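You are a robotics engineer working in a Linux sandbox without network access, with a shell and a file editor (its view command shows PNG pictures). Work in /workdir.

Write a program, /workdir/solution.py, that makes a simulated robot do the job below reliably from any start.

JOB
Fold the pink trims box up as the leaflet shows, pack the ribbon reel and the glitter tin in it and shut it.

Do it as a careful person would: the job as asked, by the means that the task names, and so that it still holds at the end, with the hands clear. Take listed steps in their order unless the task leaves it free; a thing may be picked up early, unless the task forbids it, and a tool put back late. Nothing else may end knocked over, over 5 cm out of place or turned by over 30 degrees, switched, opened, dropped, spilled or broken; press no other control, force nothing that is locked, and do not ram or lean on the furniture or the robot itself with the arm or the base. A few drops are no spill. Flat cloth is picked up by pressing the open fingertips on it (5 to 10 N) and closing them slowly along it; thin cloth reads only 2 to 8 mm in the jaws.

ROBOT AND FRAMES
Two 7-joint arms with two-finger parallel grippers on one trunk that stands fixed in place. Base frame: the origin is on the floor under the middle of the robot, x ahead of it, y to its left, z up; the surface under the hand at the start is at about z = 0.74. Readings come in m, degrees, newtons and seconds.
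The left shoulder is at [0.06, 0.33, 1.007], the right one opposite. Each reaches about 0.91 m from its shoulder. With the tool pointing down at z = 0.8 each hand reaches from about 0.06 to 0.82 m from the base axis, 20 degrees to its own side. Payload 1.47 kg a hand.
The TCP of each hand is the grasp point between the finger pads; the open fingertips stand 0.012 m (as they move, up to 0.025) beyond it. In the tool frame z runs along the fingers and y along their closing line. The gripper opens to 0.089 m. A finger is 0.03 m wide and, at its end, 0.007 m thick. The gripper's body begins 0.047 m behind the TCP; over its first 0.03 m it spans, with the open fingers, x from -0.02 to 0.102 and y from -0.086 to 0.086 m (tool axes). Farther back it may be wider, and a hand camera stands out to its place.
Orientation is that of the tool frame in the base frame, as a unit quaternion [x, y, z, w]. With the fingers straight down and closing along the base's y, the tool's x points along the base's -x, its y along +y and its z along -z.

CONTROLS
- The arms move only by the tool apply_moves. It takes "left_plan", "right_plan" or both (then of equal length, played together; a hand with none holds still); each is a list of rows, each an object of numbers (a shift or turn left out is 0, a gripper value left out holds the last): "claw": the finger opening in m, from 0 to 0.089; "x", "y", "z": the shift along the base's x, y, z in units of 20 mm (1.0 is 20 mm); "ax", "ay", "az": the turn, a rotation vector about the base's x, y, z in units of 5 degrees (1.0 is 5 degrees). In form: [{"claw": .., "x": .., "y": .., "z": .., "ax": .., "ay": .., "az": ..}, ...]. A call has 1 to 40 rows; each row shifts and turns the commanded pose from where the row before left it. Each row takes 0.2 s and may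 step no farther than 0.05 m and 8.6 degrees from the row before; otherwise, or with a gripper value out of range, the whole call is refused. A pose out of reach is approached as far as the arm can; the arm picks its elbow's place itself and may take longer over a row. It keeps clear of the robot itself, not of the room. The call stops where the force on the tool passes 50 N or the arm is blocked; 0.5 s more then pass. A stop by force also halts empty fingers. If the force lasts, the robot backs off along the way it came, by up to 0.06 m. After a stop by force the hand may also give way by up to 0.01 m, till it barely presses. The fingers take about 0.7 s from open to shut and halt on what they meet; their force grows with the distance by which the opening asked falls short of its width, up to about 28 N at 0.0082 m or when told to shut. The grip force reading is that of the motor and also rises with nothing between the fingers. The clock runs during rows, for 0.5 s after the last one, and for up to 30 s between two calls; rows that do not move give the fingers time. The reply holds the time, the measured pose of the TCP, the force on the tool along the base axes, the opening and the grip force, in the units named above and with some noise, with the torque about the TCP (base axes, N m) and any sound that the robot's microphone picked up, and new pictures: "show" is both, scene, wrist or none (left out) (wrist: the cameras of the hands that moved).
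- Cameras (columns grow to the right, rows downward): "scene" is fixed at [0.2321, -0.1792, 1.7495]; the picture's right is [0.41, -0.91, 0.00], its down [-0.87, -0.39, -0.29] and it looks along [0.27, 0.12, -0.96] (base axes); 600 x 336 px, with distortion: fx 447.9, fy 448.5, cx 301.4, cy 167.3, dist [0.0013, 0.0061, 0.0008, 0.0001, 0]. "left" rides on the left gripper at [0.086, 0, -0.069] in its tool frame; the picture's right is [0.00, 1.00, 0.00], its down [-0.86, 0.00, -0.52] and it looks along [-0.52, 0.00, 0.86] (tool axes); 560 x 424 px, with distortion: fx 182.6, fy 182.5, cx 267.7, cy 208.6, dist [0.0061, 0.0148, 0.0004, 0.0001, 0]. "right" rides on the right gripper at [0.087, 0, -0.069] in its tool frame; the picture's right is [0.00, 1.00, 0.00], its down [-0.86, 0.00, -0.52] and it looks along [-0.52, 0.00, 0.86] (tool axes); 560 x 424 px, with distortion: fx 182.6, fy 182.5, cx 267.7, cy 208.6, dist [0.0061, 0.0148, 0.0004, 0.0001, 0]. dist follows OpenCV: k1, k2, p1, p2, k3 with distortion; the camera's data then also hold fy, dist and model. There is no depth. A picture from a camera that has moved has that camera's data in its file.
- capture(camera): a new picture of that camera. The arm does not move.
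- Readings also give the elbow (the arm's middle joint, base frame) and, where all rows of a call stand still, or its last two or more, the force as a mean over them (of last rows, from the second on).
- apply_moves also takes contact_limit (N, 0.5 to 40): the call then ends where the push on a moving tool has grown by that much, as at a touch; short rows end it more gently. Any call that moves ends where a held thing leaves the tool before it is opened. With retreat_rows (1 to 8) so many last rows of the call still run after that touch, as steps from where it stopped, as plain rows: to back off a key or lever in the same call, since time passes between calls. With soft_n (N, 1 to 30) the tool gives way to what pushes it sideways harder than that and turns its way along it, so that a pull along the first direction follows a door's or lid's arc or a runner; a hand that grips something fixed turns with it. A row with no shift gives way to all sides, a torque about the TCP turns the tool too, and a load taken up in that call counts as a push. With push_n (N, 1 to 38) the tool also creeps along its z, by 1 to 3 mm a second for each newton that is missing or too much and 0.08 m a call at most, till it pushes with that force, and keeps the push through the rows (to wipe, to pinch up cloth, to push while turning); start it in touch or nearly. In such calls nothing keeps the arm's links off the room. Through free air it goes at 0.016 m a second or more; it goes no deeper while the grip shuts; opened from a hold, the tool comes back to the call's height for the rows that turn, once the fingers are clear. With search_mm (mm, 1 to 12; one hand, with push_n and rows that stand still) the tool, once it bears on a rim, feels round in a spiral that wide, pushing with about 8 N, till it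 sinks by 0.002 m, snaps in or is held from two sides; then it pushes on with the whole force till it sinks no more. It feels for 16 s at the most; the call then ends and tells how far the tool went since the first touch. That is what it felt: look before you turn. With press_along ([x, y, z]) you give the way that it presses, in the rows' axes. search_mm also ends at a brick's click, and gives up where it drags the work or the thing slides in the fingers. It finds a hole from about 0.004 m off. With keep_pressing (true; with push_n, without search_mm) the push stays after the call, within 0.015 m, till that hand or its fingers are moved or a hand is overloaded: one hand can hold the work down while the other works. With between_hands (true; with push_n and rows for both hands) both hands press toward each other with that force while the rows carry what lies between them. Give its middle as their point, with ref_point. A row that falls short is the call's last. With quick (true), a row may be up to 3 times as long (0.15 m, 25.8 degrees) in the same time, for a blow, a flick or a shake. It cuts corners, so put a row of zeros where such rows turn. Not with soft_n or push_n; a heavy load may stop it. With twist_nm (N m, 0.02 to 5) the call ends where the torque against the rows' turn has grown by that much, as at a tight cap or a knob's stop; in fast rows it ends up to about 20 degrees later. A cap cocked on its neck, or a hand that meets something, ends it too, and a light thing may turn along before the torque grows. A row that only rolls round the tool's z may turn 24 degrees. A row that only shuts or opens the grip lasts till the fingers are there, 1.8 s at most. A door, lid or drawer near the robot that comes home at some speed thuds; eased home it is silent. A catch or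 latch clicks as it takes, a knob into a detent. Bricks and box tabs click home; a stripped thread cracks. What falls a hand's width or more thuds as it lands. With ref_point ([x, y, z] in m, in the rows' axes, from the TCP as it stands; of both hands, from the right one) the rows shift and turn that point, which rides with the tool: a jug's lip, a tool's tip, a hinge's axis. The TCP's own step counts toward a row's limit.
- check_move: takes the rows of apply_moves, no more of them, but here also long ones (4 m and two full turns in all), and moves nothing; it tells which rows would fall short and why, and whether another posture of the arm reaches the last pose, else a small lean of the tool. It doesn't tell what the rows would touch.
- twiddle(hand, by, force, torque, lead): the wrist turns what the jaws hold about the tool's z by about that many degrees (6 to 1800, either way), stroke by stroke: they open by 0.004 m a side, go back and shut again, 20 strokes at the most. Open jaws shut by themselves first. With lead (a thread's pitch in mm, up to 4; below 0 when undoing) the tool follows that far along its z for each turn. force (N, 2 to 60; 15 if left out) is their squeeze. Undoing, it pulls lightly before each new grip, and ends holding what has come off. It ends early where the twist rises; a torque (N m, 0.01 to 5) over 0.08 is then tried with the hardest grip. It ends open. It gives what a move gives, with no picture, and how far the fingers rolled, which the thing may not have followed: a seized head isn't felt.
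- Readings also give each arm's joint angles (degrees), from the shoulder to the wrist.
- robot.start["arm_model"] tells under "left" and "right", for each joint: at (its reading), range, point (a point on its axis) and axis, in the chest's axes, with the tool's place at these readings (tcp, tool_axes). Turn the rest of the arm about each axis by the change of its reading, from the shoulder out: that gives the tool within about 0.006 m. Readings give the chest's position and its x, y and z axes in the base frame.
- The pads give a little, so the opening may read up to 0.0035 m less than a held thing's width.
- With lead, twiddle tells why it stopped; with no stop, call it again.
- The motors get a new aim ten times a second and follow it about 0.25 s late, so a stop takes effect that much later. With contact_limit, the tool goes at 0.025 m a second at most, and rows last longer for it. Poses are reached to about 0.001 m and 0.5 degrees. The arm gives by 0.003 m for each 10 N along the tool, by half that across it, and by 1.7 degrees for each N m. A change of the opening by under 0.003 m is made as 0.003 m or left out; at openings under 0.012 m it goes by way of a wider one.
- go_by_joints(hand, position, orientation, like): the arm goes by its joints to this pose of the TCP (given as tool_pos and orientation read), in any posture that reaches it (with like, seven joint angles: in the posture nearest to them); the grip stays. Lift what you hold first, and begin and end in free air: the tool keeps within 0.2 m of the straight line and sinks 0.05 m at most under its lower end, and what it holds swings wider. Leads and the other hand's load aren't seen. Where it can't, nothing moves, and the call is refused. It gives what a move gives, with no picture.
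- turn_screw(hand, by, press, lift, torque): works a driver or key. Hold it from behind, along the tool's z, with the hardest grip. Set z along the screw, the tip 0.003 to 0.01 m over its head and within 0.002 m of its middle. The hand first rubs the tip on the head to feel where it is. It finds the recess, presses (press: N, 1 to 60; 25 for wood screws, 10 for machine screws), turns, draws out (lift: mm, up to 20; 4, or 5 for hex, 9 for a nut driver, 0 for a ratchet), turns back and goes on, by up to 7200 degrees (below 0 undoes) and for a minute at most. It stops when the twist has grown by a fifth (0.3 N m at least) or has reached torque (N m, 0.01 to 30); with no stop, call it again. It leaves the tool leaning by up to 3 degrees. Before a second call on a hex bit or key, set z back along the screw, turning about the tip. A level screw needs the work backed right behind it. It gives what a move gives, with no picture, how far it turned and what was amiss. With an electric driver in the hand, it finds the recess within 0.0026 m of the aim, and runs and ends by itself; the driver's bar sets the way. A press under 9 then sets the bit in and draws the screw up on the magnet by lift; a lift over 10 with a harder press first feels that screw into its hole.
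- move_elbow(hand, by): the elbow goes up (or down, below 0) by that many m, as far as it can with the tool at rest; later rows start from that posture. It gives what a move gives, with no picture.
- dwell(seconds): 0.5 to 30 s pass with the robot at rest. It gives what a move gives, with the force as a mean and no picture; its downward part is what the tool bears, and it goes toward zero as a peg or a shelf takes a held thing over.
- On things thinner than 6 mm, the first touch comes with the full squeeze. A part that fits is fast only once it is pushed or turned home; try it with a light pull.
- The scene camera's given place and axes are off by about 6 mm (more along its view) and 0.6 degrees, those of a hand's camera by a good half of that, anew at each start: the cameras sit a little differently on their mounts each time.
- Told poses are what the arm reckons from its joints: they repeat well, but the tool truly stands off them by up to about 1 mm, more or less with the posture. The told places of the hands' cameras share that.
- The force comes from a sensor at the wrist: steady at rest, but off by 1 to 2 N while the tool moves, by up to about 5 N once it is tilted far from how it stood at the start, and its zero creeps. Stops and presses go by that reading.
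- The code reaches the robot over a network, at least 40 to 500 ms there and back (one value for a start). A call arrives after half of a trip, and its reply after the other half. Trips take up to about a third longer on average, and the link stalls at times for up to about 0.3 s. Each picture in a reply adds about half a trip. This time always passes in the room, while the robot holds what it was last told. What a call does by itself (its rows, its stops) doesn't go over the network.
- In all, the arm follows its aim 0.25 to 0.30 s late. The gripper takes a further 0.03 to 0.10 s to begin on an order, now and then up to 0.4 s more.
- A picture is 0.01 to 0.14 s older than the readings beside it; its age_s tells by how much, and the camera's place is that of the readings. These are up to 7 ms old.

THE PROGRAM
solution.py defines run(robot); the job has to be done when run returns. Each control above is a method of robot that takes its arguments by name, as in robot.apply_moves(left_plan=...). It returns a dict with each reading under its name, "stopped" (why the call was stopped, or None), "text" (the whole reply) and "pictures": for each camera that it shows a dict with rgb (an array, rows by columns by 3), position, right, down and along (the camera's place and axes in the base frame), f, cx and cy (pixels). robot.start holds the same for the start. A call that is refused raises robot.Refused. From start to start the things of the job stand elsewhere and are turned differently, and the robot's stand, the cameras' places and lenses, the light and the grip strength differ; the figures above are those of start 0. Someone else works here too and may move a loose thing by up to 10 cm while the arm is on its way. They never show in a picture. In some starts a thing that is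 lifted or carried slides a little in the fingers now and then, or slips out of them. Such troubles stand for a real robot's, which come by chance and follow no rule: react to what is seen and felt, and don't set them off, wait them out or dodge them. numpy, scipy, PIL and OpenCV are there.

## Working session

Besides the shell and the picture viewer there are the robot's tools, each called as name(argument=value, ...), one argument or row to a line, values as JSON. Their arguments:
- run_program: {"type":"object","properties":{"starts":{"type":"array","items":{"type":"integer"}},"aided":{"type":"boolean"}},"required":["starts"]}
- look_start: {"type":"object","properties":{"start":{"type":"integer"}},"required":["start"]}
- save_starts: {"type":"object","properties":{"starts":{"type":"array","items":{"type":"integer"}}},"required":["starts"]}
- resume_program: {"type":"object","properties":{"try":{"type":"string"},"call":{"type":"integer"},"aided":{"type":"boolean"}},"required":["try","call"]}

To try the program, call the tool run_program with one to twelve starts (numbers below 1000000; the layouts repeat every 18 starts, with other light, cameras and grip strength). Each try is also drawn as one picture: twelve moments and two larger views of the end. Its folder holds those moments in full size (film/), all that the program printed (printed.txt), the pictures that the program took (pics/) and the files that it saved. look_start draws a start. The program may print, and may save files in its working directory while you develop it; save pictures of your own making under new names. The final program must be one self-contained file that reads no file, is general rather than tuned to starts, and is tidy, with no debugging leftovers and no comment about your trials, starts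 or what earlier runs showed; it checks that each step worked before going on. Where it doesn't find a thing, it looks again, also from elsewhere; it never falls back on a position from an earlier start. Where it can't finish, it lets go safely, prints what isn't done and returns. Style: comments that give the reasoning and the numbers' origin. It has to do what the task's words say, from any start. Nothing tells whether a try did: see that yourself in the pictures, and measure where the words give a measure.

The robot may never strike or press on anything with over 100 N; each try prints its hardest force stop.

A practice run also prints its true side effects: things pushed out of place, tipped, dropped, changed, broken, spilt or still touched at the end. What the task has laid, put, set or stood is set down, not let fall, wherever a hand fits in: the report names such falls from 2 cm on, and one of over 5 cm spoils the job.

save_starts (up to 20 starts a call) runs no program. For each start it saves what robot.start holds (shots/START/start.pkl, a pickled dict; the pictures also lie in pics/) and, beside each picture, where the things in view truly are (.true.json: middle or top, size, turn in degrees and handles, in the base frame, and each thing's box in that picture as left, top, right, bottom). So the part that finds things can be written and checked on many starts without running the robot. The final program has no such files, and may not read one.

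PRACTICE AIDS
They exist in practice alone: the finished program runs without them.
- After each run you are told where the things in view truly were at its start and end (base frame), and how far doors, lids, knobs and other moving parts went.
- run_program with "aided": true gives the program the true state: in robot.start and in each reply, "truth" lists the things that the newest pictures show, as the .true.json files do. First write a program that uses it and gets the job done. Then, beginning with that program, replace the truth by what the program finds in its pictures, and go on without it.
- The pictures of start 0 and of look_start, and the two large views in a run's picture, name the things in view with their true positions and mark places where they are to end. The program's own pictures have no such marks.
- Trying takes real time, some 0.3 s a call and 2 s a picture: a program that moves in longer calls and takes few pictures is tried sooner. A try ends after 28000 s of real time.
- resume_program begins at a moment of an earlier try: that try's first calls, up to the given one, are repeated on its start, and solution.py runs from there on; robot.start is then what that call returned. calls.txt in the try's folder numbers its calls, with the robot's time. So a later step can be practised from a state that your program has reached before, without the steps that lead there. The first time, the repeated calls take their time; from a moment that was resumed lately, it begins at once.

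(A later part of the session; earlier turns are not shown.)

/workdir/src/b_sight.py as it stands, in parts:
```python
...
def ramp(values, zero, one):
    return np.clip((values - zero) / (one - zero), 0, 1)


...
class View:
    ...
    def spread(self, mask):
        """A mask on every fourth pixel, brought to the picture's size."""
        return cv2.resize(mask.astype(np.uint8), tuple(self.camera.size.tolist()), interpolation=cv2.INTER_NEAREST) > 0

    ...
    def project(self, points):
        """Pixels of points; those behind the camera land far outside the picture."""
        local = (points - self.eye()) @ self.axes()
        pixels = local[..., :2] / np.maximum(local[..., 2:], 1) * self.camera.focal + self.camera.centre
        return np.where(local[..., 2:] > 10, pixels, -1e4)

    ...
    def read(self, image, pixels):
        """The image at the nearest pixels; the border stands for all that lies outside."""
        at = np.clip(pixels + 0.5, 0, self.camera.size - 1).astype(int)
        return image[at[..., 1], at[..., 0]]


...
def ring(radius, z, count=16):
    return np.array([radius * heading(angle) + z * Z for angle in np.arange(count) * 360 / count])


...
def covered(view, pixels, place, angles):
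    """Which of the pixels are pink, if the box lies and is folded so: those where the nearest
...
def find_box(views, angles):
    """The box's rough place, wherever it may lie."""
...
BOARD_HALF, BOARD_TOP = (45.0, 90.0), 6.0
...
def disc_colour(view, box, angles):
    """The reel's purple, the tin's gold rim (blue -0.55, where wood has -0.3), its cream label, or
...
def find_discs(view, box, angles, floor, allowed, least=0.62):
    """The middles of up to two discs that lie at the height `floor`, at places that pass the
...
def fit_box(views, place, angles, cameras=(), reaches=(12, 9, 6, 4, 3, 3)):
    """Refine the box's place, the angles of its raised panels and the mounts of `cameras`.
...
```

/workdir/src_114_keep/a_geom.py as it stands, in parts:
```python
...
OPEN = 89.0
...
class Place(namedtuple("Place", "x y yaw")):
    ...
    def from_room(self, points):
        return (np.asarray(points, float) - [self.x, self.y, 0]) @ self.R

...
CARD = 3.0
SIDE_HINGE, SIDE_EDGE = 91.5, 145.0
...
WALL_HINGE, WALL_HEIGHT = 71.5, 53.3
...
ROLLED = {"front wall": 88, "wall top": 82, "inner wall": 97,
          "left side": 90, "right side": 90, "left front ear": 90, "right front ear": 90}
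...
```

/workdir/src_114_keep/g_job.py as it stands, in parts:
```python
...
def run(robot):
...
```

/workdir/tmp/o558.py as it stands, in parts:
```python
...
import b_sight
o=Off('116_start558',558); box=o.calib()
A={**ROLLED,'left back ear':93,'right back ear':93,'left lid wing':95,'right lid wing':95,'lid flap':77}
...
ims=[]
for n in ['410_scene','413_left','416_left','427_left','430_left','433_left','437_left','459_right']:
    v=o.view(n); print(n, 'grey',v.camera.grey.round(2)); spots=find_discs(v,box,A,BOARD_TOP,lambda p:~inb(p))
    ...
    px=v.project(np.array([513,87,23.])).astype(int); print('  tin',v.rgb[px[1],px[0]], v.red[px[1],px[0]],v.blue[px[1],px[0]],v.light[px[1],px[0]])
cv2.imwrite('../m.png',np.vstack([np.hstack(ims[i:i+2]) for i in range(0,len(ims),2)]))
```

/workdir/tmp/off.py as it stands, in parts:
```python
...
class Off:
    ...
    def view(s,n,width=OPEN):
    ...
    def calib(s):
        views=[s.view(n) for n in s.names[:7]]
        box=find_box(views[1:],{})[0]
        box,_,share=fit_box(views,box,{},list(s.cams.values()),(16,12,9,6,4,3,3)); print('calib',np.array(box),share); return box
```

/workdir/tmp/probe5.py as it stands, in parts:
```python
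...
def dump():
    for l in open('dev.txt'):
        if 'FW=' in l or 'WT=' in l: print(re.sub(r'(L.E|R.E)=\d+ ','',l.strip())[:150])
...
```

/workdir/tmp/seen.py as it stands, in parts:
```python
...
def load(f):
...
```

```bash
cd /workdir/tmp; cat > ocmp.py <<'E'
import os; os.environ['OMP_NUM_THREADS']=os.environ['OPENBLAS_NUM_THREADS']='1'
from off import *
import b_sight,multiprocessing as mp,io,contextlib
cv2.setNumThreads(1)
NEW=b_sight.disc_colour
def OLD(view, box, angles):
    pale = np.maximum(ramp(view.blue, -0.03, -0.09), ramp(view.light, 0.2, 0.35)) * ramp(view.red, 0.15, 0.09)
    card = view.spread(covered(view, view.coarse, box, angles))
    return np.maximum.reduce([ramp(view.blue, 0.06, 0.2), ramp(view.blue, -0.34, -0.46), pale, card * (1 - view.pink)])
def one(run):
    st=int(run.split('start')[1]); out=[]
    o=Off(run,st)
    with contextlib.redirect_stdout(io.StringIO()): o.calib()
    T={}
    for f in glob.glob('/workdir/shots/%d/pics/*.true.json'%st):
        for t in json.load(open(f))['things']:
            if t['name'] in('ribbon reel','glitter tin'): T[t['name'][0]]=np.array(t['centre'][:2])*1000
    A0={**ROLLED,'left back ear':93,'right back ear':93,'left lid wing':95,'right lid wing':95,'lid flap':77}
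    N=o.names; sc=[i for i,n in enumerate(N) if 'scene' in n]
    for i,j in zip(sc,sc[1:]):
        if int(N[i][:3])<330 or not 4<=j-i<=7: continue
        vs=[o.view(N[i]),o.view(N[i+1])]
        box=find_box(vs,A0)[0]; box,A,share=fit_box(vs,box,A0)
        if share<0.8 or A['lid flap']<55: continue
        inb=lambda p:(np.abs(box.from_room(p)[:, :2]) < [SIDE_HINGE - 15, WALL_HINGE - 15]).all(1)
        for k in range(i+1,min(j,i+4)):
            v=o.view(N[k],76 if k==i+3 else OPEN); res=[]
            for f in(OLD,NEW):
                b_sight.disc_colour=f; L=[]; b_sight.DISCLOG=lambda p,s:L.append(round(float(s),2))
                sp=find_discs(v,box,A,*((CARD,inb,0.35) if k==i+1 else (BOARD_TOP,lambda p:~inb(p))))
                res.append((L,['%s%d'%min(((n,np.linalg.norm(s[:2]-t)) for n,t in T.items()),key=lambda a:a[1]) if k>i+1 else tuple(box.from_room(s)[:2].round().astype(int).tolist()) for s in sp]))
            out.append('%d %-9s %s %s'%(st,N[k],'ibc'[k-i-1],res[0] if res[0]==res[1] else '%s -> %s'%tuple(res)))
    return out
if __name__=='__main__':
    runs=sorted(os.path.basename(d) for d in glob.glob('/workdir/runs/11[56]_*'))+['113_start533']
    with mp.Pool(2) as P:
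        for out in P.imap(one,runs): print('\n'.join(out),flush=True)
E
time timeout 400 python ocmp.py
```

```text
540 355_left  i ([0.11, 0.11], [])
540 359_left  b ([0.22, 0.22], [])
540 366_right c ([0.61, 0.61], [])
540 384_left  i ([0.11, 0.11], [])
540 387_left  b ([0.9, 0.87], ['r1', 'g1'])
540 391_left  c ([0.87, 0.83], ['r1', 'g2'])
540 405_left  i ([1.0, 0.08], [(-36, 1)])
540 408_left  b ([0.85, 0.2], ['g1'])
540 412_left  c ([0.92, 0.41], ['g2'])
540 442_left  i ([1.0, 1.0], [(-35, 2), (35, 2)])
540 446_left  b ([0.17, 0.17], [])
540 451_right c ([0.39, 0.39], [])
541 360_left  i ([0.17, 0.17], [])
541 364_left  b ([0.57, 0.57], [])
541 371_right c ([0.51, 0.51], [])
541 389_left  i ([0.22, 0.22], [])
541 392_left  b ([0.87, 0.82], ['r0', 'g3']) -> ([0.84, 0.82], ['r0', 'g2'])
541 396_left  c ([0.88, 0.79], ['r0', 'g2'])
541 410_left  i ([0.99, 0.21], [(-37, 1)])
541 413_left  b ([0.86, 0.33], ['g2']) -> ([0.86, 0.33], ['g3'])
541 417_left  c ([0.85, 0.37], ['g2'])
541 446_right i ([1.0, 0.98], [(-37, 2), (37, 3)])
541 450_left  b ([0.25, 0.25], [])
541 455_right c ([0.46, 0.46], [])
542 343_left  i ([0.14, 0.14], [])
542 347_left  b ([0.22, 0.22], [])
542 354_right c ([0.44, 0.44], [])
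542 373_left  i ([0.13, 0.13], [])
542 376_left  b ([0.87, 0.87], ['r0', 'g1']) -> ([0.87, 0.84], ['r0', 'g1'])
542 380_left  c ([0.9, 0.85], ['r0', 'g0'])
542 394_left  i ([0.98, 0.07], [(35, 1)])
542 397_left  b ([0.86, 0.31], ['g1'])
542 401_left  c ([0.92, 0.27], ['g1'])
542 430_right i ([1.0, 1.0], [(35, 1), (-35, 1)])
542 434_left  b ([0.29, 0.29], [])
542 439_right c ([0.37, 0.37], [])
543 340_left  i ([0.13, 0.13], [])
543 344_left  b ([0.21, 0.21], [])
543 351_right c ([0.63, 0.37], ['r360'])
543 368_left  i ([0.08, 0.08], [])
543 371_left  b ([0.86, 0.83], ['r1', 'g2'])
543 375_left  c ([0.89, 0.8], ['r1', 'g2'])
543 389_left  i ([0.99, 0.14], [(35, 2)])
543 392_left  b ([0.87, 0.3], ['g2'])
543 396_left  c ([0.84, 0.39], ['g0'])
543 426_left  i ([1.0, 0.97], [(35, 5), (-36, 5)])
543 430_left  b ([0.22, 0.22], [])
543 435_right c ([0.37, 0.37], [])
544 391_right i ([0.1, 0.1], [])
544 394_left  b ([0.53, 0.53], [])
544 400_right c ([0.62, 0.37], ['g303'])
544 416_right i ([0.13, 0.13], [])
544 420_left  b ([0.92, 0.87], ['r2', 'g2']) -> ([0.92, 0.82], ['r2', 'g2'])
544 424_left  c ([0.91, 0.84], ['r0', 'g0']) -> ([0.91, 0.8], ['r0', 'g0'])
544 437_right i ([0.99, 0.1], [(36, 2)])
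544 441_left  b ([0.85, 0.25], ['g2']) -> ([0.79, 0.25], ['g3'])
544 445_right c ([0.91, 0.39], ['g1'])
544 474_right i ([1.0, 1.0], [(37, 2), (-35, 2)])
544 478_left  b ([0.21, 0.21], [])
544 483_right c ([0.38, 0.38], [])
545 428_left  i ([0.11, 0.11], [])
545 431_right b ([0.2, 0.2], [])
545 437_left  c ([0.58, 0.58], [])
545 454_left  i ([0.07, 0.07], [])
545 457_left  b ([0.96, 0.82], ['r0', 'g0'])
545 461_left  c ([0.89, 0.79], ['r0', 'g0'])
545 475_left  i ([0.99, 0.12], [(35, 1)])
545 478_left  b ([0.82, 0.35], ['g0'])
545 482_left  c ([0.89, 0.39], ['g1'])
545 496_left  i ([1.0, 0.99], [(36, 2), (-36, 3)])
545 500_right b ([0.16, 0.16], [])
545 505_left  c ([0.42, 0.42], [])
546 362_left  i ([0.11, 0.11], [])
546 366_left  b ([0.2, 0.2], [])
546 373_right c ([0.61, 0.61], [])
546 391_left  i ([0.14, 0.14], [])
546 394_left  b ([0.9, 0.83], ['r1', 'g1'])
546 398_left  c ([0.89, 0.86], ['r1', 'g1'])
546 412_left  i ([0.99, 0.1], [(36, 1)])
546 415_left  b ([0.89, 0.33], ['g1'])
546 419_left  c ([0.87, 0.39], ['g1'])
546 449_left  i ([1.0, 0.99], [(36, 2), (-35, 4)]) -> ([1.0, 0.99], [(36, 2), (-35, 3)])
546 453_left  b ([0.25, 0.25], [])
546 458_right c ([0.37, 0.37], [])
547 343_left  i ([0.11, 0.11], [])
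547 347_left  b ([0.58, 0.58], [])
547 354_right c ([0.48, 0.48], [])
547 375_left  i ([0.13, 0.13], [])
547 379_left  b ([0.52, 0.52], [])
547 386_right c ([0.64, 0.37], ['g309'])
547 404_left  i ([0.15, 0.15], [])
547 407_left  b ([0.95, 0.88], ['r1', 'g1'])
547 411_left  c ([0.91, 0.85], ['r1', 'g3'])
547 425_left  i ([1.0, 0.12], [(36, 2)])
547 428_left  b ([0.86, 0.25], ['g1'])
547 432_left  c ([0.89, 0.39], ['g1'])
547 461_right i ([1.0, 1.0], [(37, 0), (-36, 1)])
547 465_left  b ([0.17, 0.17], [])
547 470_right c ([0.36, 0.36], [])
548 368_left  i ([0.13, 0.13], [])
548 372_left  b ([0.22, 0.22], [])
548 379_right c ([0.5, 0.5], [])
548 396_left  i ([0.13, 0.13], [])
548 399_left  b ([0.9, 0.8], ['r0', 'g2'])
548 403_right c ([0.93, 0.9], ['r0', 'g1'])
548 416_left  i ([0.98, 0.12], [(-35, 2)])
548 419_left  b ([0.87, 0.22], ['g2'])
548 423_left  c ([0.85, 0.39], ['g0']) -> ([0.83, 0.39], ['g0'])
548 437_left  i ([1.0, 0.97], [(-35, 3), (33, 2)])
548 441_left  b ([0.23, 0.23], [])
548 447_right c ([0.37, 0.37], [])
549 388_right i ([0.13, 0.13], [])
549 391_left  b ([0.49, 0.49], [])
549 397_right c ([0.59, 0.59], [])
549 413_right i ([0.07, 0.07], [])
549 417_left  b ([0.92, 0.84], ['r3', 'g1']) -> ([0.92, 0.82], ['r3', 'g1'])
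549 421_left  c ([0.87, 0.81], ['r3', 'g1']) -> ([0.87, 0.79], ['r3', 'g1'])
549 434_right i ([0.98, 0.14], [(32, 1)])
549 438_left  b ([0.85, 0.43], ['g1']) -> ([0.84, 0.43], ['g1'])
549 442_left  c ([0.87, 0.37], ['g1'])
549 470_right i ([1.0, 0.97], [(32, 1), (-36, 2)])
549 474_left  b ([0.24, 0.24], [])
549 479_right c ([0.39, 0.39], [])
550 375_left  i ([0.15, 0.15], [])
550 379_left  b ([0.24, 0.24], [])
550 386_right c ([0.63, 0.39], ['r300'])
550 406_left  i ([0.13, 0.13], [])
550 409_left  b ([0.9, 0.79], ['r1', 'g1'])
550 413_left  c ([0.95, 0.86], ['r0', 'g9'])
550 427_left  i ([1.0, 0.13], [(-34, 2)])
550 430_left  b ([0.92, 0.35], ['g1'])
550 434_left  c ([0.86, 0.37], ['g0'])
550 463_right i ([1.0, 0.99], [(-34, 2), (36, 5)])
550 467_left  b ([0.22, 0.22], [])
550 472_right c ([0.39, 0.39], [])
551 406_left  i ([0.13, 0.13], [])
551 410_left  b ([0.21, 0.21], [])
551 417_right c ([0.64, 0.37], ['g296'])
551 434_left  i ([0.08, 0.08], [])
551 437_left  b ([0.98, 0.85], ['r0', 'g2'])
551 441_left  c ([0.89, 0.8], ['r0', 'g4'])
551 455_left  i ([0.99, 0.12], [(-36, 1)])
551 458_left  b ([0.83, 0.33], ['g2'])
551 462_left  c ([0.89, 0.39], ['g1'])
551 491_right i ([1.0, 1.0], [(-35, 1), (34, 2)]) -> ([1.0, 1.0], [(-36, 1), (34, 2)])
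551 495_left  b ([0.22, 0.22], [])
551 500_right c ([0.39, 0.39], [])
532 372_left  i ([0.14, 0.14], [])
532 376_left  b ([0.26, 0.26], [])
532 383_right c ([0.61, 0.61], [])
532 401_left  i ([0.12, 0.12], [])
532 404_left  b ([0.91, 0.8], ['r3', 'g5'])
532 408_left  c ([0.94, 0.87], ['r2', 'g4'])
532 422_left  i ([0.99, 0.07], [(-34, 5)])
532 425_left  b ([0.92, 0.35], ['g4']) -> ([0.92, 0.35], ['g5'])
532 429_left  c ([0.87, 0.39], ['g4'])
532 458_right i ([1.0, 1.0], [(-34, 4), (34, 4)])
532 462_left  b ([0.22, 0.22], [])
532 467_right c ([0.39, 0.39], [])
534 373_left  i ([0.1, 0.1], [])
534 377_left  b ([0.21, 0.21], [])
534 384_right c ([0.63, 0.39], ['r399'])
534 402_left  i ([0.12, 0.12], [])
534 405_left  b ([0.92, 0.73], ['r1', 'g0'])
534 409_left  c ([0.94, 0.88], ['r0', 'g2'])
534 423_left  i ([1.0, 0.11], [(35, 2)])
534 426_left  b ([0.92, 0.26], ['g0'])
534 430_right c ([0.93, 0.37], ['g1'])
534 443_left  i ([1.0, 1.0], [(36, 2), (-34, 3)])
534 447_left  b ([0.18, 0.18], [])
534 453_right c ([0.39, 0.39], [])
552 373_left  i ([0.09, 0.09], [])
552 377_left  b ([0.25, 0.25], [])
552 384_right c ([0.69, 0.37], ['r400'])
552 400_right i ([0.1, 0.1], [])
552 404_left  b ([0.91, 0.7], ['r1', 'g1'])
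552 408_left  c ([0.92, 0.88], ['r1', 'g1'])
552 422_left  i ([1.0, 0.1], [(35, 1)])
552 425_left  b ([0.92, 0.33], ['g1'])
552 429_right c ([0.92, 0.37], ['g1'])
552 442_left  i ([1.0, 0.99], [(34, 1), (-37, 2)])
552 446_left  b ([0.16, 0.16], [])
552 452_right c ([0.37, 0.37], [])
553 338_left  i ([0.1, 0.1], [])
553 342_left  b ([0.18, 0.18], [])
553 349_right c ([0.49, 0.49], [])
553 366_left  i ([0.09, 0.09], [])
553 369_left  b ([0.83, 0.69], ['r1', 'g2']) -> ([0.79, 0.75], ['r1', 'g2'])
553 373_left  c ([0.84, 0.76], ['r2', 'g4'])
553 387_left  i ([1.0, 0.09], [(36, 1)])
553 390_left  b ([0.83, 0.46], ['g3']) -> ([0.79, 0.46], ['g3'])
553 394_left  c ([0.78, 0.41], ['g2'])
553 408_left  i ([1.0, 0.99], [(37, 1), (-35, 3)])
553 412_left  b ([0.26, 0.26], [])
553 417_right c ([0.39, 0.39], [])
554 340_left  i ([0.09, 0.09], [])
554 344_left  b ([0.21, 0.21], [])
554 351_right c ([0.59, 0.59], [])
554 371_left  i ([0.09, 0.09], [])
554 374_left  b ([0.9, 0.69], ['r1', 'g1']) -> ([0.92, 0.9], ['r1', 'g1'])
554 378_left  c ([0.83, 0.75], ['r1', 'g2']) -> ([0.83, 0.71], ['r1', 'g2'])
554 392_left  i ([1.0, 0.05], [(-37, 2)])
554 395_left  b ([0.76, 0.31], ['g1']) -> ([0.72, 0.31], ['g1'])
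554 399_left  c ([0.89, 0.39], ['g2'])
554 413_left  i ([0.99, 0.99], [(-36, 2), (34, 1)])
554 417_left  b ([0.28, 0.28], [])
554 422_right c ([0.39, 0.39], [])
555 354_left  i ([0.11, 0.11], [])
555 358_left  b ([0.37, 0.37], [])
555 365_right c ([0.56, 0.56], [])
555 386_left  i ([0.06, 0.06], [])
555 390_left  b ([0.22, 0.22], [])
555 397_right c ([0.64, 0.37], ['g305'])
555 415_left  i ([0.16, 0.16], [])
555 418_left  b ([0.93, 0.84], ['r1', 'g0']) -> ([0.93, 0.83], ['r1', 'g1'])
555 422_left  c ([0.88, 0.8], ['r1', 'g5'])
555 436_left  i ([0.99, 0.11], [(37, 2)])
555 439_left  b ([0.82, 0.33], ['g0'])
555 443_left  c ([0.88, 0.39], ['g1'])
555 473_left  i ([1.0, 0.99], [(37, 2), (-36, 4)])
555 477_left  b ([0.21, 0.21], [])
555 482_right c ([0.37, 0.37], [])
556 377_right i ([0.13, 0.13], [])
556 381_left  b ([0.46, 0.46], [])
556 387_right c ([0.51, 0.51], [])
556 409_right i ([0.11, 0.11], [])
556 412_left  b ([0.55, 0.55], [])
556 418_right c ([0.59, 0.59], [])
556 436_right i ([0.13, 0.13], [])
556 440_left  b ([0.96, 0.68], ['r0', 'g0']) -> ([0.96, 0.65], ['r0', 'g0'])
556 444_right c ([0.84, 0.76], ['r1', 'g2'])
556 458_right i ([1.0, 0.13], [(-35, 2)])
556 461_left  b ([0.67, 0.27], ['g1']) -> ([0.59, 0.59], [])
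556 465_left  c ([0.82, 0.41], ['g0'])
556 494_right i ([1.0, 1.0], [(-35, 3), (34, 4)])
556 498_left  b ([0.18, 0.18], [])
556 503_right c ([0.37, 0.37], [])
557 357_left  i ([0.13, 0.13], [])
557 361_left  b ([0.39, 0.39], [])
557 368_right c ([0.58, 0.58], [])
557 386_left  i ([0.11, 0.11], [])
557 389_left  b ([0.87, 0.81], ['r0', 'g2']) -> ([0.87, 0.76], ['r0', 'g2'])
557 393_left  c ([0.89, 0.81], ['r0', 'g1']) -> ([0.89, 0.78], ['r0', 'g1'])
557 407_left  i ([1.0, 0.14], [(36, 3)])
557 410_left  b ([0.8, 0.35], ['g2'])
557 414_right c ([0.91, 0.39], ['g2'])
557 423_left  i ([1.0, 0.12], [(36, 3)])
557 426_left  b ([0.86, 0.27], ['r44'])
557 430_left  c ([0.87, 0.5], ['r44'])
557 460_left  i ([1.0, 1.0], [(37, 3), (-36, 3)])
557 464_left  b ([0.16, 0.16], [])
557 470_right c ([0.37, 0.37], [])
558 363_left  i ([0.12, 0.12], [])
558 367_left  b ([0.32, 0.32], [])
558 374_right c ([0.61, 0.61], [])
558 392_left  i ([0.09, 0.09], [])
558 395_left  b ([0.78, 0.54], ['r1']) -> ([0.9, 0.86], ['r1', 'g0'])
558 399_left  c ([0.79, 0.51], ['r1']) -> ([0.93, 0.9], ['r1', 'g0'])
558 413_left  i ([1.0, 0.08], [(-37, 2)])
558 416_left  b ([0.69, 0.56], ['r29']) -> ([0.9, 0.35], ['g1'])
558 420_right c ([0.7, 0.37], ['g3']) -> ([0.72, 0.37], ['g5'])
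558 424_left  i ([1.0, 0.12], [(-37, 2)])
558 427_left  b ([0.61, 0.61], []) -> ([0.89, 0.35], ['g1'])
558 430_left  c ([0.59, 0.59], []) -> ([0.83, 0.33], ['g0'])
558 447_left  i ([1.0, 0.11], [(-36, 2)])
558 450_left  b ([0.61, 0.61], []) -> ([0.88, 0.35], ['g0'])
558 453_left  c ([0.55, 0.55], []) -> ([0.84, 0.33], ['g1'])
558 463_left  i ([1.0, 0.07], [(-36, 3)])
558 466_left  b ([0.52, 0.52], []) -> ([0.86, 0.35], ['g0'])
558 469_left  c ([0.65, 0.48], ['g40']) -> ([0.84, 0.33], ['g2'])
558 479_left  i ([1.0, 0.11], [(-37, 2)])
558 482_left  b ([0.74, 0.66], ['r34', 'r30']) -> ([0.92, 0.35], ['g0'])
558 485_right c ([0.92, 0.4], ['g1'])
558 489_left  i ([1.0, 0.06], [(-36, 2)])
558 492_left  b ([0.73, 0.57], ['r29']) -> ([0.93, 0.35], ['g0'])
558 495_right c ([0.7, 0.41], ['g2'])
559 386_left  i ([0.15, 0.15], [])
559 390_left  b ([0.57, 0.57], [])
559 397_right c ([0.53, 0.53], [])
559 414_left  i ([0.13, 0.13], [])
559 417_left  b ([0.84, 0.84], ['r1', 'g0']) -> ([0.84, 0.84], ['r1', 'g1'])
559 421_left  c ([0.91, 0.78], ['r3', 'g1'])
559 435_left  i ([0.99, 0.14], [(-37, 1)])
559 438_left  b ([0.87, 0.33], ['g0'])
559 442_left  c ([0.83, 0.39], ['g0'])
559 471_right i ([1.0, 0.99], [(-37, 1), (33, 3)])
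559 475_left  b ([0.24, 0.24], [])
559 480_right c ([0.46, 0.46], [])
560 345_left  i ([0.09, 0.09], [])
560 349_left  b ([0.22, 0.22], [])
560 356_right c ([0.47, 0.47], [])
560 374_left  i ([0.14, 0.14], [])
560 377_left  b ([0.85, 0.85], ['r1', 'g0']) -> ([0.85, 0.84], ['r1', 'g0'])
560 381_left  c ([0.89, 0.79], ['r0', 'g0']) -> ([0.89, 0.78], ['r0', 'g0'])
560 395_left  i ([1.0, 0.12], [(36, 1)])
560 398_left  b ([0.85, 0.33], ['g0']) -> ([0.84, 0.33], ['g0'])
560 402_left  c ([0.91, 0.39], ['g0']) -> ([0.89, 0.39], ['g0'])
560 431_right i ([1.0, 1.0], [(36, 1), (-36, 3)])
560 435_left  b ([0.22, 0.22], [])
560 440_right c ([0.39, 0.39], [])
561 347_left  i ([0.14, 0.14], [])
561 351_left  b ([0.2, 0.2], [])
561 358_right c ([0.65, 0.39], ['r361'])
561 375_left  i ([0.12, 0.12], [])
561 378_left  b ([0.88, 0.8], ['r2', 'g2']) -> ([0.87, 0.8], ['r2', 'g2'])
561 382_left  c ([0.89, 0.75], ['r1', 'g2'])
561 391_right i ([0.12, 0.12], [])
561 395_left  b ([0.89, 0.88], ['r104', 'g1'])
561 399_right c ([0.89, 0.73], ['r108', 'g3'])
561 413_right i ([0.98, 0.12], [(35, 2)])
561 416_left  b ([0.86, 0.26], ['g2'])
561 420_left  c ([0.85, 0.37], ['g1'])
561 450_left  i ([1.0, 0.98], [(34, 2), (-36, 4)])
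561 454_left  b ([0.46, 0.46], [])
561 459_right c ([0.39, 0.39], [])
533 428_left  i ([0.15, 0.15], [])
533 431_left  b ([0.95, 0.77], ['r3', 'g1'])
533 435_left  c ([0.85, 0.73], ['r3', 'g1'])
533 449_left  i ([1.0, 0.1], [(-36, 2)])
533 452_left  b ([0.76, 0.31], ['g0'])
533 456_left  c ([0.88, 0.39], ['g1'])
533 485_right i ([1.0, 1.0], [(-36, 0), (33, 3)])
533 489_left  b ([0.22, 0.22], [])
533 494_right c ([0.37, 0.37], [])
real	1m32.966s
user	2m54.360s
sys	0m3.003s
```

```bash
cd /workdir/tmp; cat > oweak.py <<'E'
from off import *
import b_sight,io,contextlib,pickle
A0={**ROLLED,'left back ear':93,'right back ear':93,'left lid wing':95,'right lid wing':95,'lid flap':77}
cases=[]
for run,ns in [('116_start556',['440_left','461_left','465_left']),('116_start554',['374_left','378_left','395_left']),('116_start553',['369_left','390_left','394_left']),('116_start558',['395_left','416_left','430_left','433_left','437_left','482_left']),('115_start544',['441_left']),('116_start552',['404_left']),('116_start557',['389_left'])]:
    st=int(run[-3:]); o=Off(run,st)
    with contextlib.redirect_stdout(io.StringIO()): o.calib()
    T={t['name'][0]:np.array(t['centre'][:2])*1000 for f in glob.glob('/workdir/shots/%d/pics/*.true.json'%st) for t in json.load(open(f))['things'] if t['name'] in('ribbon reel','glitter tin')}
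    for n in ns:
        i=max(k for k in range(o.names.index(n)) if 'scene' in o.names[k])
        vs=[o.view(o.names[i]),o.view(o.names[i+1])]
        box=find_box(vs,A0)[0]; box,A,share=fit_box(vs,box,A0)
        cases.append((st,n,o.view(n),box,A,T))
pickle.dump(cases,open('weak.pkl','wb'))
ims=[]
for st,n,v,box,A,T in cases:
    c=disc_colour(v,box,A); p=v.project(np.array([*T['g'],23.]))
    r=np.linalg.norm(v.project(np.array([*T['g'],23.])+np.array([[75,0,0],[0,75,0]]))-p,axis=1).max()
    M=np.array([[100/r,0,100-p[0]*100/r],[0,100/r,100-p[1]*100/r]])
    rgb=cv2.remap(v.rgb,*v.camera.maps,cv2.INTER_LINEAR)
    im=np.hstack([cv2.warpAffine(rgb[...,::-1],M,(200,200)),cv2.warpAffine(np.dstack([(c*255).astype(np.uint8)]*3),M,(200,200))]); cv2.putText(im,'%d %s'%(st,n),(3,14),0,0.5,(255,0,0),1); ims.append(im)
    f=lambda rad,z:(lambda px:(np.median(v.read(rgb,px),0),[round(float(np.median(v.read(x,px))),2) for x in(v.red,v.blue,v.light)]))(v.project(ring(rad,z)+[*T['g'],0]))
    print(st,n,*[f(rad,z) for rad,z in((8,23),(15,23),(21,23),(36,14))])
while len(ims)%4: ims.append(ims[0]*0)
cv2.imwrite('../m.png',np.vstack([np.hstack(ims[i:i+4]) for i in range(0,len(ims),4)]))
E
time python oweak.py
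```

```text
556 440_left (array([255. , 254.5, 252.5]), [0.02, -0.11, 0.35]) (array([254. , 254. , 254.5]), [0.02, -0.11, 0.35]) (array([255. , 254.5, 232. ]), [0.03, -0.2, 0.35]) (array([235., 208., 177.]), [0.14, -0.26, 0.15])
556 461_left (array([254.5, 254.5, 253. ]), [0.02, -0.11, 0.35]) (array([255., 255., 255.]), [0.02, -0.11, 0.35]) (array([255. , 255. , 237.5]), [0.03, -0.18, 0.34]) (array([226.5, 202.5, 171.5]), [0.13, -0.26, 0.12])
556 465_left (array([153.5, 144.5, 141.5]), [0.08, -0.14, -0.22]) (array([159., 154., 152.]), [0.06, -0.12, -0.15]) (array([145. , 124.5,  87.5]), [0.18, -0.47, -0.31]) (array([187.5, 167. , 144. ]), [0.15, -0.27, -0.06])
554 374_left (array([255., 255., 254.]), [-0.06, -0.02, 0.43]) (array([255. , 255. , 254.5]), [-0.06, -0.01, 0.43]) (array([255. , 253.5, 239. ]), [-0.06, -0.08, 0.42]) (array([243. , 199.5, 156. ]), [0.13, -0.25, 0.19])
554 378_left (array([254.5, 250. , 231.5]), [-0.04, -0.08, 0.4]) (array([254.5, 254. , 240. ]), [-0.06, -0.07, 0.43]) (array([253.5, 246. , 168.5]), [-0.03, -0.37, 0.4]) (array([221.5, 181.5, 140.5]), [0.13, -0.26, 0.1])
554 395_left (array([255., 254., 248.]), [-0.06, -0.04, 0.43]) (array([255. , 253.5, 247. ]), [-0.06, -0.04, 0.43]) (array([255. , 249.5, 220. ]), [-0.04, -0.15, 0.4]) (array([219., 178., 139.]), [0.14, -0.25, 0.08])
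553 369_left (array([255. , 232. , 207.5]), [0.03, -0.14, 0.33]) (array([254.5, 237. , 214. ]), [0.0, -0.12, 0.37]) (array([211.5, 174. , 129.5]), [0.11, -0.37, 0.06]) (array([198.5, 159. , 125.5]), [0.14, -0.27, -0.01])
553 390_left (array([239.5, 212.5, 192. ]), [0.04, -0.16, 0.25]) (array([246. , 225.5, 207. ]), [0.02, -0.12, 0.33]) (array([214.5, 181. , 130.5]), [0.09, -0.33, 0.08]) (array([185. , 148. , 115.5]), [0.14, -0.28, -0.08])
553 394_left (array([192.5, 157.5, 135. ]), [0.07, -0.16, -0.05]) (array([196.5, 172. , 157.5]), [0.06, -0.12, 0.07]) (array([170.5, 136.5,  80.5]), [0.18, -0.51, -0.16]) (array([197., 159., 125.]), [0.14, -0.28, -0.02])
558 395_left (array([255., 255., 255.]), [0.0, -0.02, 0.26]) (array([254., 255., 254.]), [0.0, -0.02, 0.26]) (array([255. , 255. , 250.5]), [0.0, -0.05, 0.25]) (array([242.5, 212.5, 166. ]), [0.13, -0.25, 0.08])
558 416_left (array([254., 255., 255.]), [0.0, -0.02, 0.26]) (array([255., 255., 255.]), [0.0, -0.02, 0.26]) (array([255. , 255. , 246.5]), [0.0, -0.06, 0.25]) (array([243.5, 213. , 168. ]), [0.13, -0.25, 0.08])
558 430_left (array([254.5, 253.5, 231. ]), [0.01, -0.11, 0.25]) (array([255. , 254.5, 253.5]), [0.0, -0.02, 0.26]) (array([171. , 144.5,  89.5]), [0.13, -0.39, -0.19]) (array([247.5, 216. , 165. ]), [0.14, -0.27, 0.09])
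558 433_left (array([255. , 255. , 254.5]), [0.0, -0.02, 0.26]) (array([255., 255., 255.]), [0.0, -0.02, 0.26]) (array([255. , 255. , 244.5]), [0.0, -0.07, 0.26]) (array([254. , 236. , 184.5]), [0.08, -0.26, 0.18])
558 437_left (array([255. , 254.5, 253. ]), [0.0, -0.03, 0.26]) (array([254.5, 255. , 254. ]), [0.0, -0.02, 0.25]) (array([255., 255., 238.]), [0.0, -0.1, 0.26]) (array([254.5, 228.5, 178.5]), [0.11, -0.26, 0.15])
558 482_left (array([255. , 254.5, 255. ]), [0.0, -0.02, 0.26]) (array([255., 255., 255.]), [0.0, -0.02, 0.26]) (array([255., 255., 253.]), [0.0, -0.04, 0.26]) (array([254. , 236. , 186.5]), [0.08, -0.25, 0.18])
544 441_left (array([255., 247., 216.]), [-0.0, -0.13, 0.53]) (array([255. , 250. , 219.5]), [-0.02, -0.12, 0.56]) (array([255. , 245. , 184.5]), [0.01, -0.23, 0.48]) (array([202.5, 165. , 124. ]), [0.14, -0.28, 0.16])
552 404_left (array([144.5, 142. , 131.5]), [0.07, -0.16, -0.01]) (array([153.5, 151.5, 142. ]), [0.06, -0.13, 0.04]) (array([124.5, 109.5,  76.5]), [0.17, -0.42, -0.24]) (array([117.5, 103.5,  82.5]), [0.17, -0.28, -0.33])
557 389_left (array([248. , 243.5, 237.5]), [0.06, -0.15, 0.48]) (array([248. , 246.5, 246. ]), [0.04, -0.11, 0.53]) (array([234. , 211. , 157.5]), [0.11, -0.38, 0.39]) (array([187.5, 171. , 148. ]), [0.14, -0.27, 0.17])
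real	0m25.150s
user	0m27.025s
sys	0m0.866s
```

View /workdir/m.png

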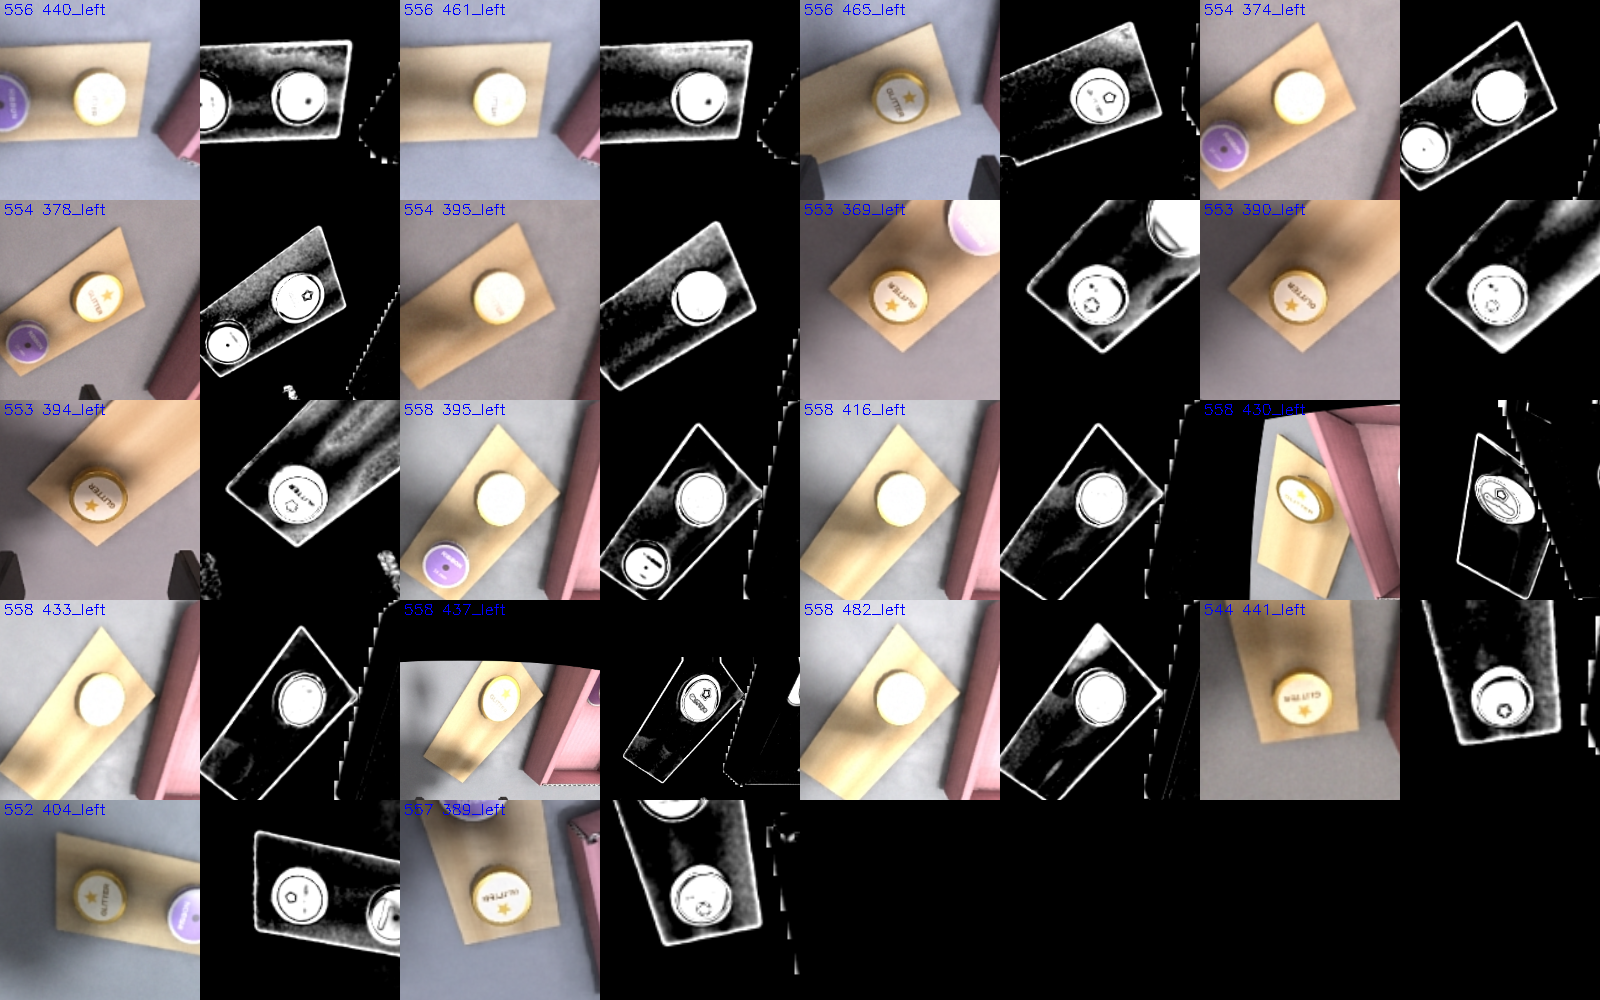

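```bash
cd /workdir/tmp; cat > ovar.py <<'E'
from off import *
import b_sight,pickle
cases=pickle.load(open('weak.pkl','rb'))
def mk(f):
    def g(view,box,angles):
        card = view.spread(covered(view, view.coarse, box, angles))
        return np.maximum.reduce([ramp(view.blue, 0.06, 0.2), ramp(view.blue, -0.34, -0.46), f(view), card * (1 - view.pink)])
    return g
old=lambda v:np.maximum(ramp(v.blue, -0.03, -0.09), ramp(v.light, 0.2, 0.35)) * ramp(v.red, 0.15, 0.09)
V={'old':old,
 'A':lambda v:np.maximum(old(v)*ramp(v.blue,-0.25,-0.19),v.cut_off[...,1]),
 'B':lambda v:np.maximum(old(v)*ramp(v.blue,-0.26,-0.21),v.cut_off[...,1]),
 'C':lambda v:np.maximum(old(v)*(1-v.cut_off[...,0]),v.cut_off[...,1]),
 'D':lambda v:np.maximum(old(v)*(1-v.cut_off[...,0]*ramp(v.blue,-0.19,-0.25)),v.cut_off[...,1]),
}
for st,n,v,box,A,T in cases:
    row=[]
    inb=lambda p:(np.abs(box.from_room(p)[:, :2]) < [SIDE_HINGE - 15, WALL_HINGE - 15]).all(1)
    for k,f in V.items():
        b_sight.disc_colour=mk(f); L=[]; b_sight.DISCLOG=lambda p,s:L.append(round(float(s),2))
        find_discs(v,box,A,BOARD_TOP,lambda p:np.linalg.norm(p[:,:2]-T['g'],axis=1)<9,2)
        r=(np.linalg.norm(np.array([0,0]))+0)
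        two=n in('440_left','374_left','378_left','369_left','404_left','389_left') or (st,n)==(558,'395_left')
        find_discs(v,box,A,BOARD_TOP,lambda p:~inb(p)&(np.linalg.norm(p[:,:2]-T['g'],axis=1)>35)&(np.linalg.norm(p[:,:2]-T['r'],axis=1)>35*two),2)
        row.append('%s %.2f/%.2f'%(k,L[0],L[2]))
    print(st,n,'  '.join(row))
E
time python ovar.py
```

```text
556 440_left old 0.68/0.23  A 0.91/0.21  B 0.85/0.21  C 0.70/0.21  D 0.70/0.21
556 461_left old 0.67/0.27  A 0.91/0.21  B 0.85/0.21  C 0.65/0.26  D 0.65/0.26
556 465_left old 0.82/0.40  A 0.95/0.31  B 0.94/0.31  C 0.82/0.39  D 0.82/0.39
554 374_left old 0.69/0.45  A 0.96/0.32  B 0.89/0.32  C 0.89/0.32  D 0.87/0.32
554 378_left old 0.75/0.39  A 0.96/0.34  B 0.92/0.34  C 0.68/0.37  D 0.73/0.39
554 395_left old 0.76/0.31  A 0.95/0.31  B 0.92/0.31  C 0.65/0.44  D 0.75/0.31
553 369_left old 0.83/0.46  A 0.91/0.46  B 0.89/0.46  C 0.68/0.37  D 0.80/0.46
553 390_left old 0.83/0.46  A 0.91/0.46  B 0.90/0.46  C 0.69/0.46  D 0.80/0.46
553 394_left old 0.78/0.39  A 0.95/0.39  B 0.92/0.39  C 0.69/0.39  D 0.78/0.39
558 395_left old 0.21/0.54  A 0.93/0.35  B 0.87/0.35  C 0.91/0.35  D 0.87/0.35
558 416_left old 0.19/0.69  A 0.93/0.37  B 0.85/0.40  C 0.88/0.39  D 0.84/0.38
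558 430_left old 0.59/0.51  A 0.90/0.31  B 0.89/0.31  C 0.86/0.31  D 0.89/0.31
558 433_left old 0.15/0.68  A 0.79/0.48  B 0.74/0.49  C 0.78/0.46  D 0.77/0.46
558 437_left old 0.25/0.59  A 0.89/0.40  B 0.83/0.40  C 0.89/0.40  D 0.86/0.40
558 482_left old 0.17/0.74  A 0.71/0.71  B 0.67/0.71  C 0.74/0.72  D 0.71/0.71
544 441_left old 0.85/0.25  A 0.90/0.25  B 0.89/0.25  C 0.68/0.25  D 0.82/0.25
552 404_left old 0.91/0.35  A 0.96/0.35  B 0.97/0.35  C 0.91/0.35  D 0.91/0.35
557 389_left old 0.81/0.34  A 0.88/0.34  B 0.87/0.34  C 0.62/0.34  D 0.81/0.34
real	0m11.274s
user	0m10.879s
sys	0m0.622s
```

```bash
cd /workdir/tmp; python - <<'E'
s=open('ovar.py').read()
a=s.index(" 'B':"); b=s.index("}\nfor")
s=s[:a]+""" 'E':lambda v:np.maximum.reduce([ramp(v.blue, -0.03, -0.09), ramp(v.light, 0.2, 0.35),v.cut_off[...,1]])* ramp(v.red, 0.15, 0.09)*ramp(v.blue,-0.25,-0.19),
 'F':lambda v:np.maximum.reduce([ramp(v.blue, -0.03, -0.09), ramp(v.light, 0.2, 0.35),v.cut_off[...,1]])* ramp(v.red, 0.15, 0.09)*ramp(v.blue,-0.24,-0.18),
 'G':lambda v:np.maximum(old(v)*ramp(v.blue,-0.25,-0.19),v.cut_off.min(-1)),
"""+s[b:]
open('ovar.py','w').write(s)
E
time python ovar.py
```

```text
556 440_left old 0.68/0.23  A 0.91/0.21  E 0.91/0.20  F 0.94/0.21  G 0.91/0.20
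556 461_left old 0.67/0.27  A 0.91/0.21  E 0.89/0.21  F 0.91/0.21  G 0.89/0.21
556 465_left old 0.82/0.40  A 0.95/0.31  E 0.95/0.31  F 0.95/0.31  G 0.95/0.31
554 374_left old 0.69/0.45  A 0.96/0.32  E 0.96/0.32  F 0.99/0.32  G 0.96/0.32
554 378_left old 0.75/0.39  A 0.96/0.34  E 0.96/0.34  F 0.98/0.34  G 0.96/0.34
554 395_left old 0.76/0.31  A 0.95/0.31  E 0.94/0.31  F 0.95/0.31  G 0.94/0.31
553 369_left old 0.83/0.46  A 0.91/0.46  E 0.90/0.46  F 0.90/0.46  G 0.90/0.46
553 390_left old 0.83/0.46  A 0.91/0.46  E 0.91/0.46  F 0.91/0.46  G 0.91/0.46
553 394_left old 0.78/0.39  A 0.95/0.39  E 0.95/0.39  F 0.96/0.39  G 0.95/0.39
558 395_left old 0.21/0.54  A 0.93/0.35  E 0.95/0.35  F 0.99/0.35  G 0.90/0.35
558 416_left old 0.19/0.69  A 0.93/0.37  E 0.95/0.35  F 0.99/0.35  G 0.89/0.35
558 430_left old 0.59/0.51  A 0.90/0.31  E 0.91/0.31  F 0.91/0.31  G 0.86/0.31
558 433_left old 0.15/0.68  A 0.79/0.48  E 0.90/0.33  F 0.96/0.33  G 0.85/0.33
558 437_left old 0.25/0.59  A 0.89/0.40  E 0.94/0.40  F 0.98/0.40  G 0.90/0.40
558 482_left old 0.17/0.74  A 0.71/0.71  E 0.80/0.49  F 0.85/0.47  G 0.76/0.47
544 441_left old 0.85/0.25  A 0.90/0.25  E 0.86/0.25  F 0.86/0.25  G 0.86/0.25
552 404_left old 0.91/0.35  A 0.96/0.35  E 0.96/0.35  F 0.95/0.35  G 0.96/0.35
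557 389_left old 0.81/0.34  A 0.88/0.34  E 0.88/0.34  F 0.87/0.34  G 0.88/0.34
real	0m12.319s
user	0m11.855s
sys	0m0.607s
```

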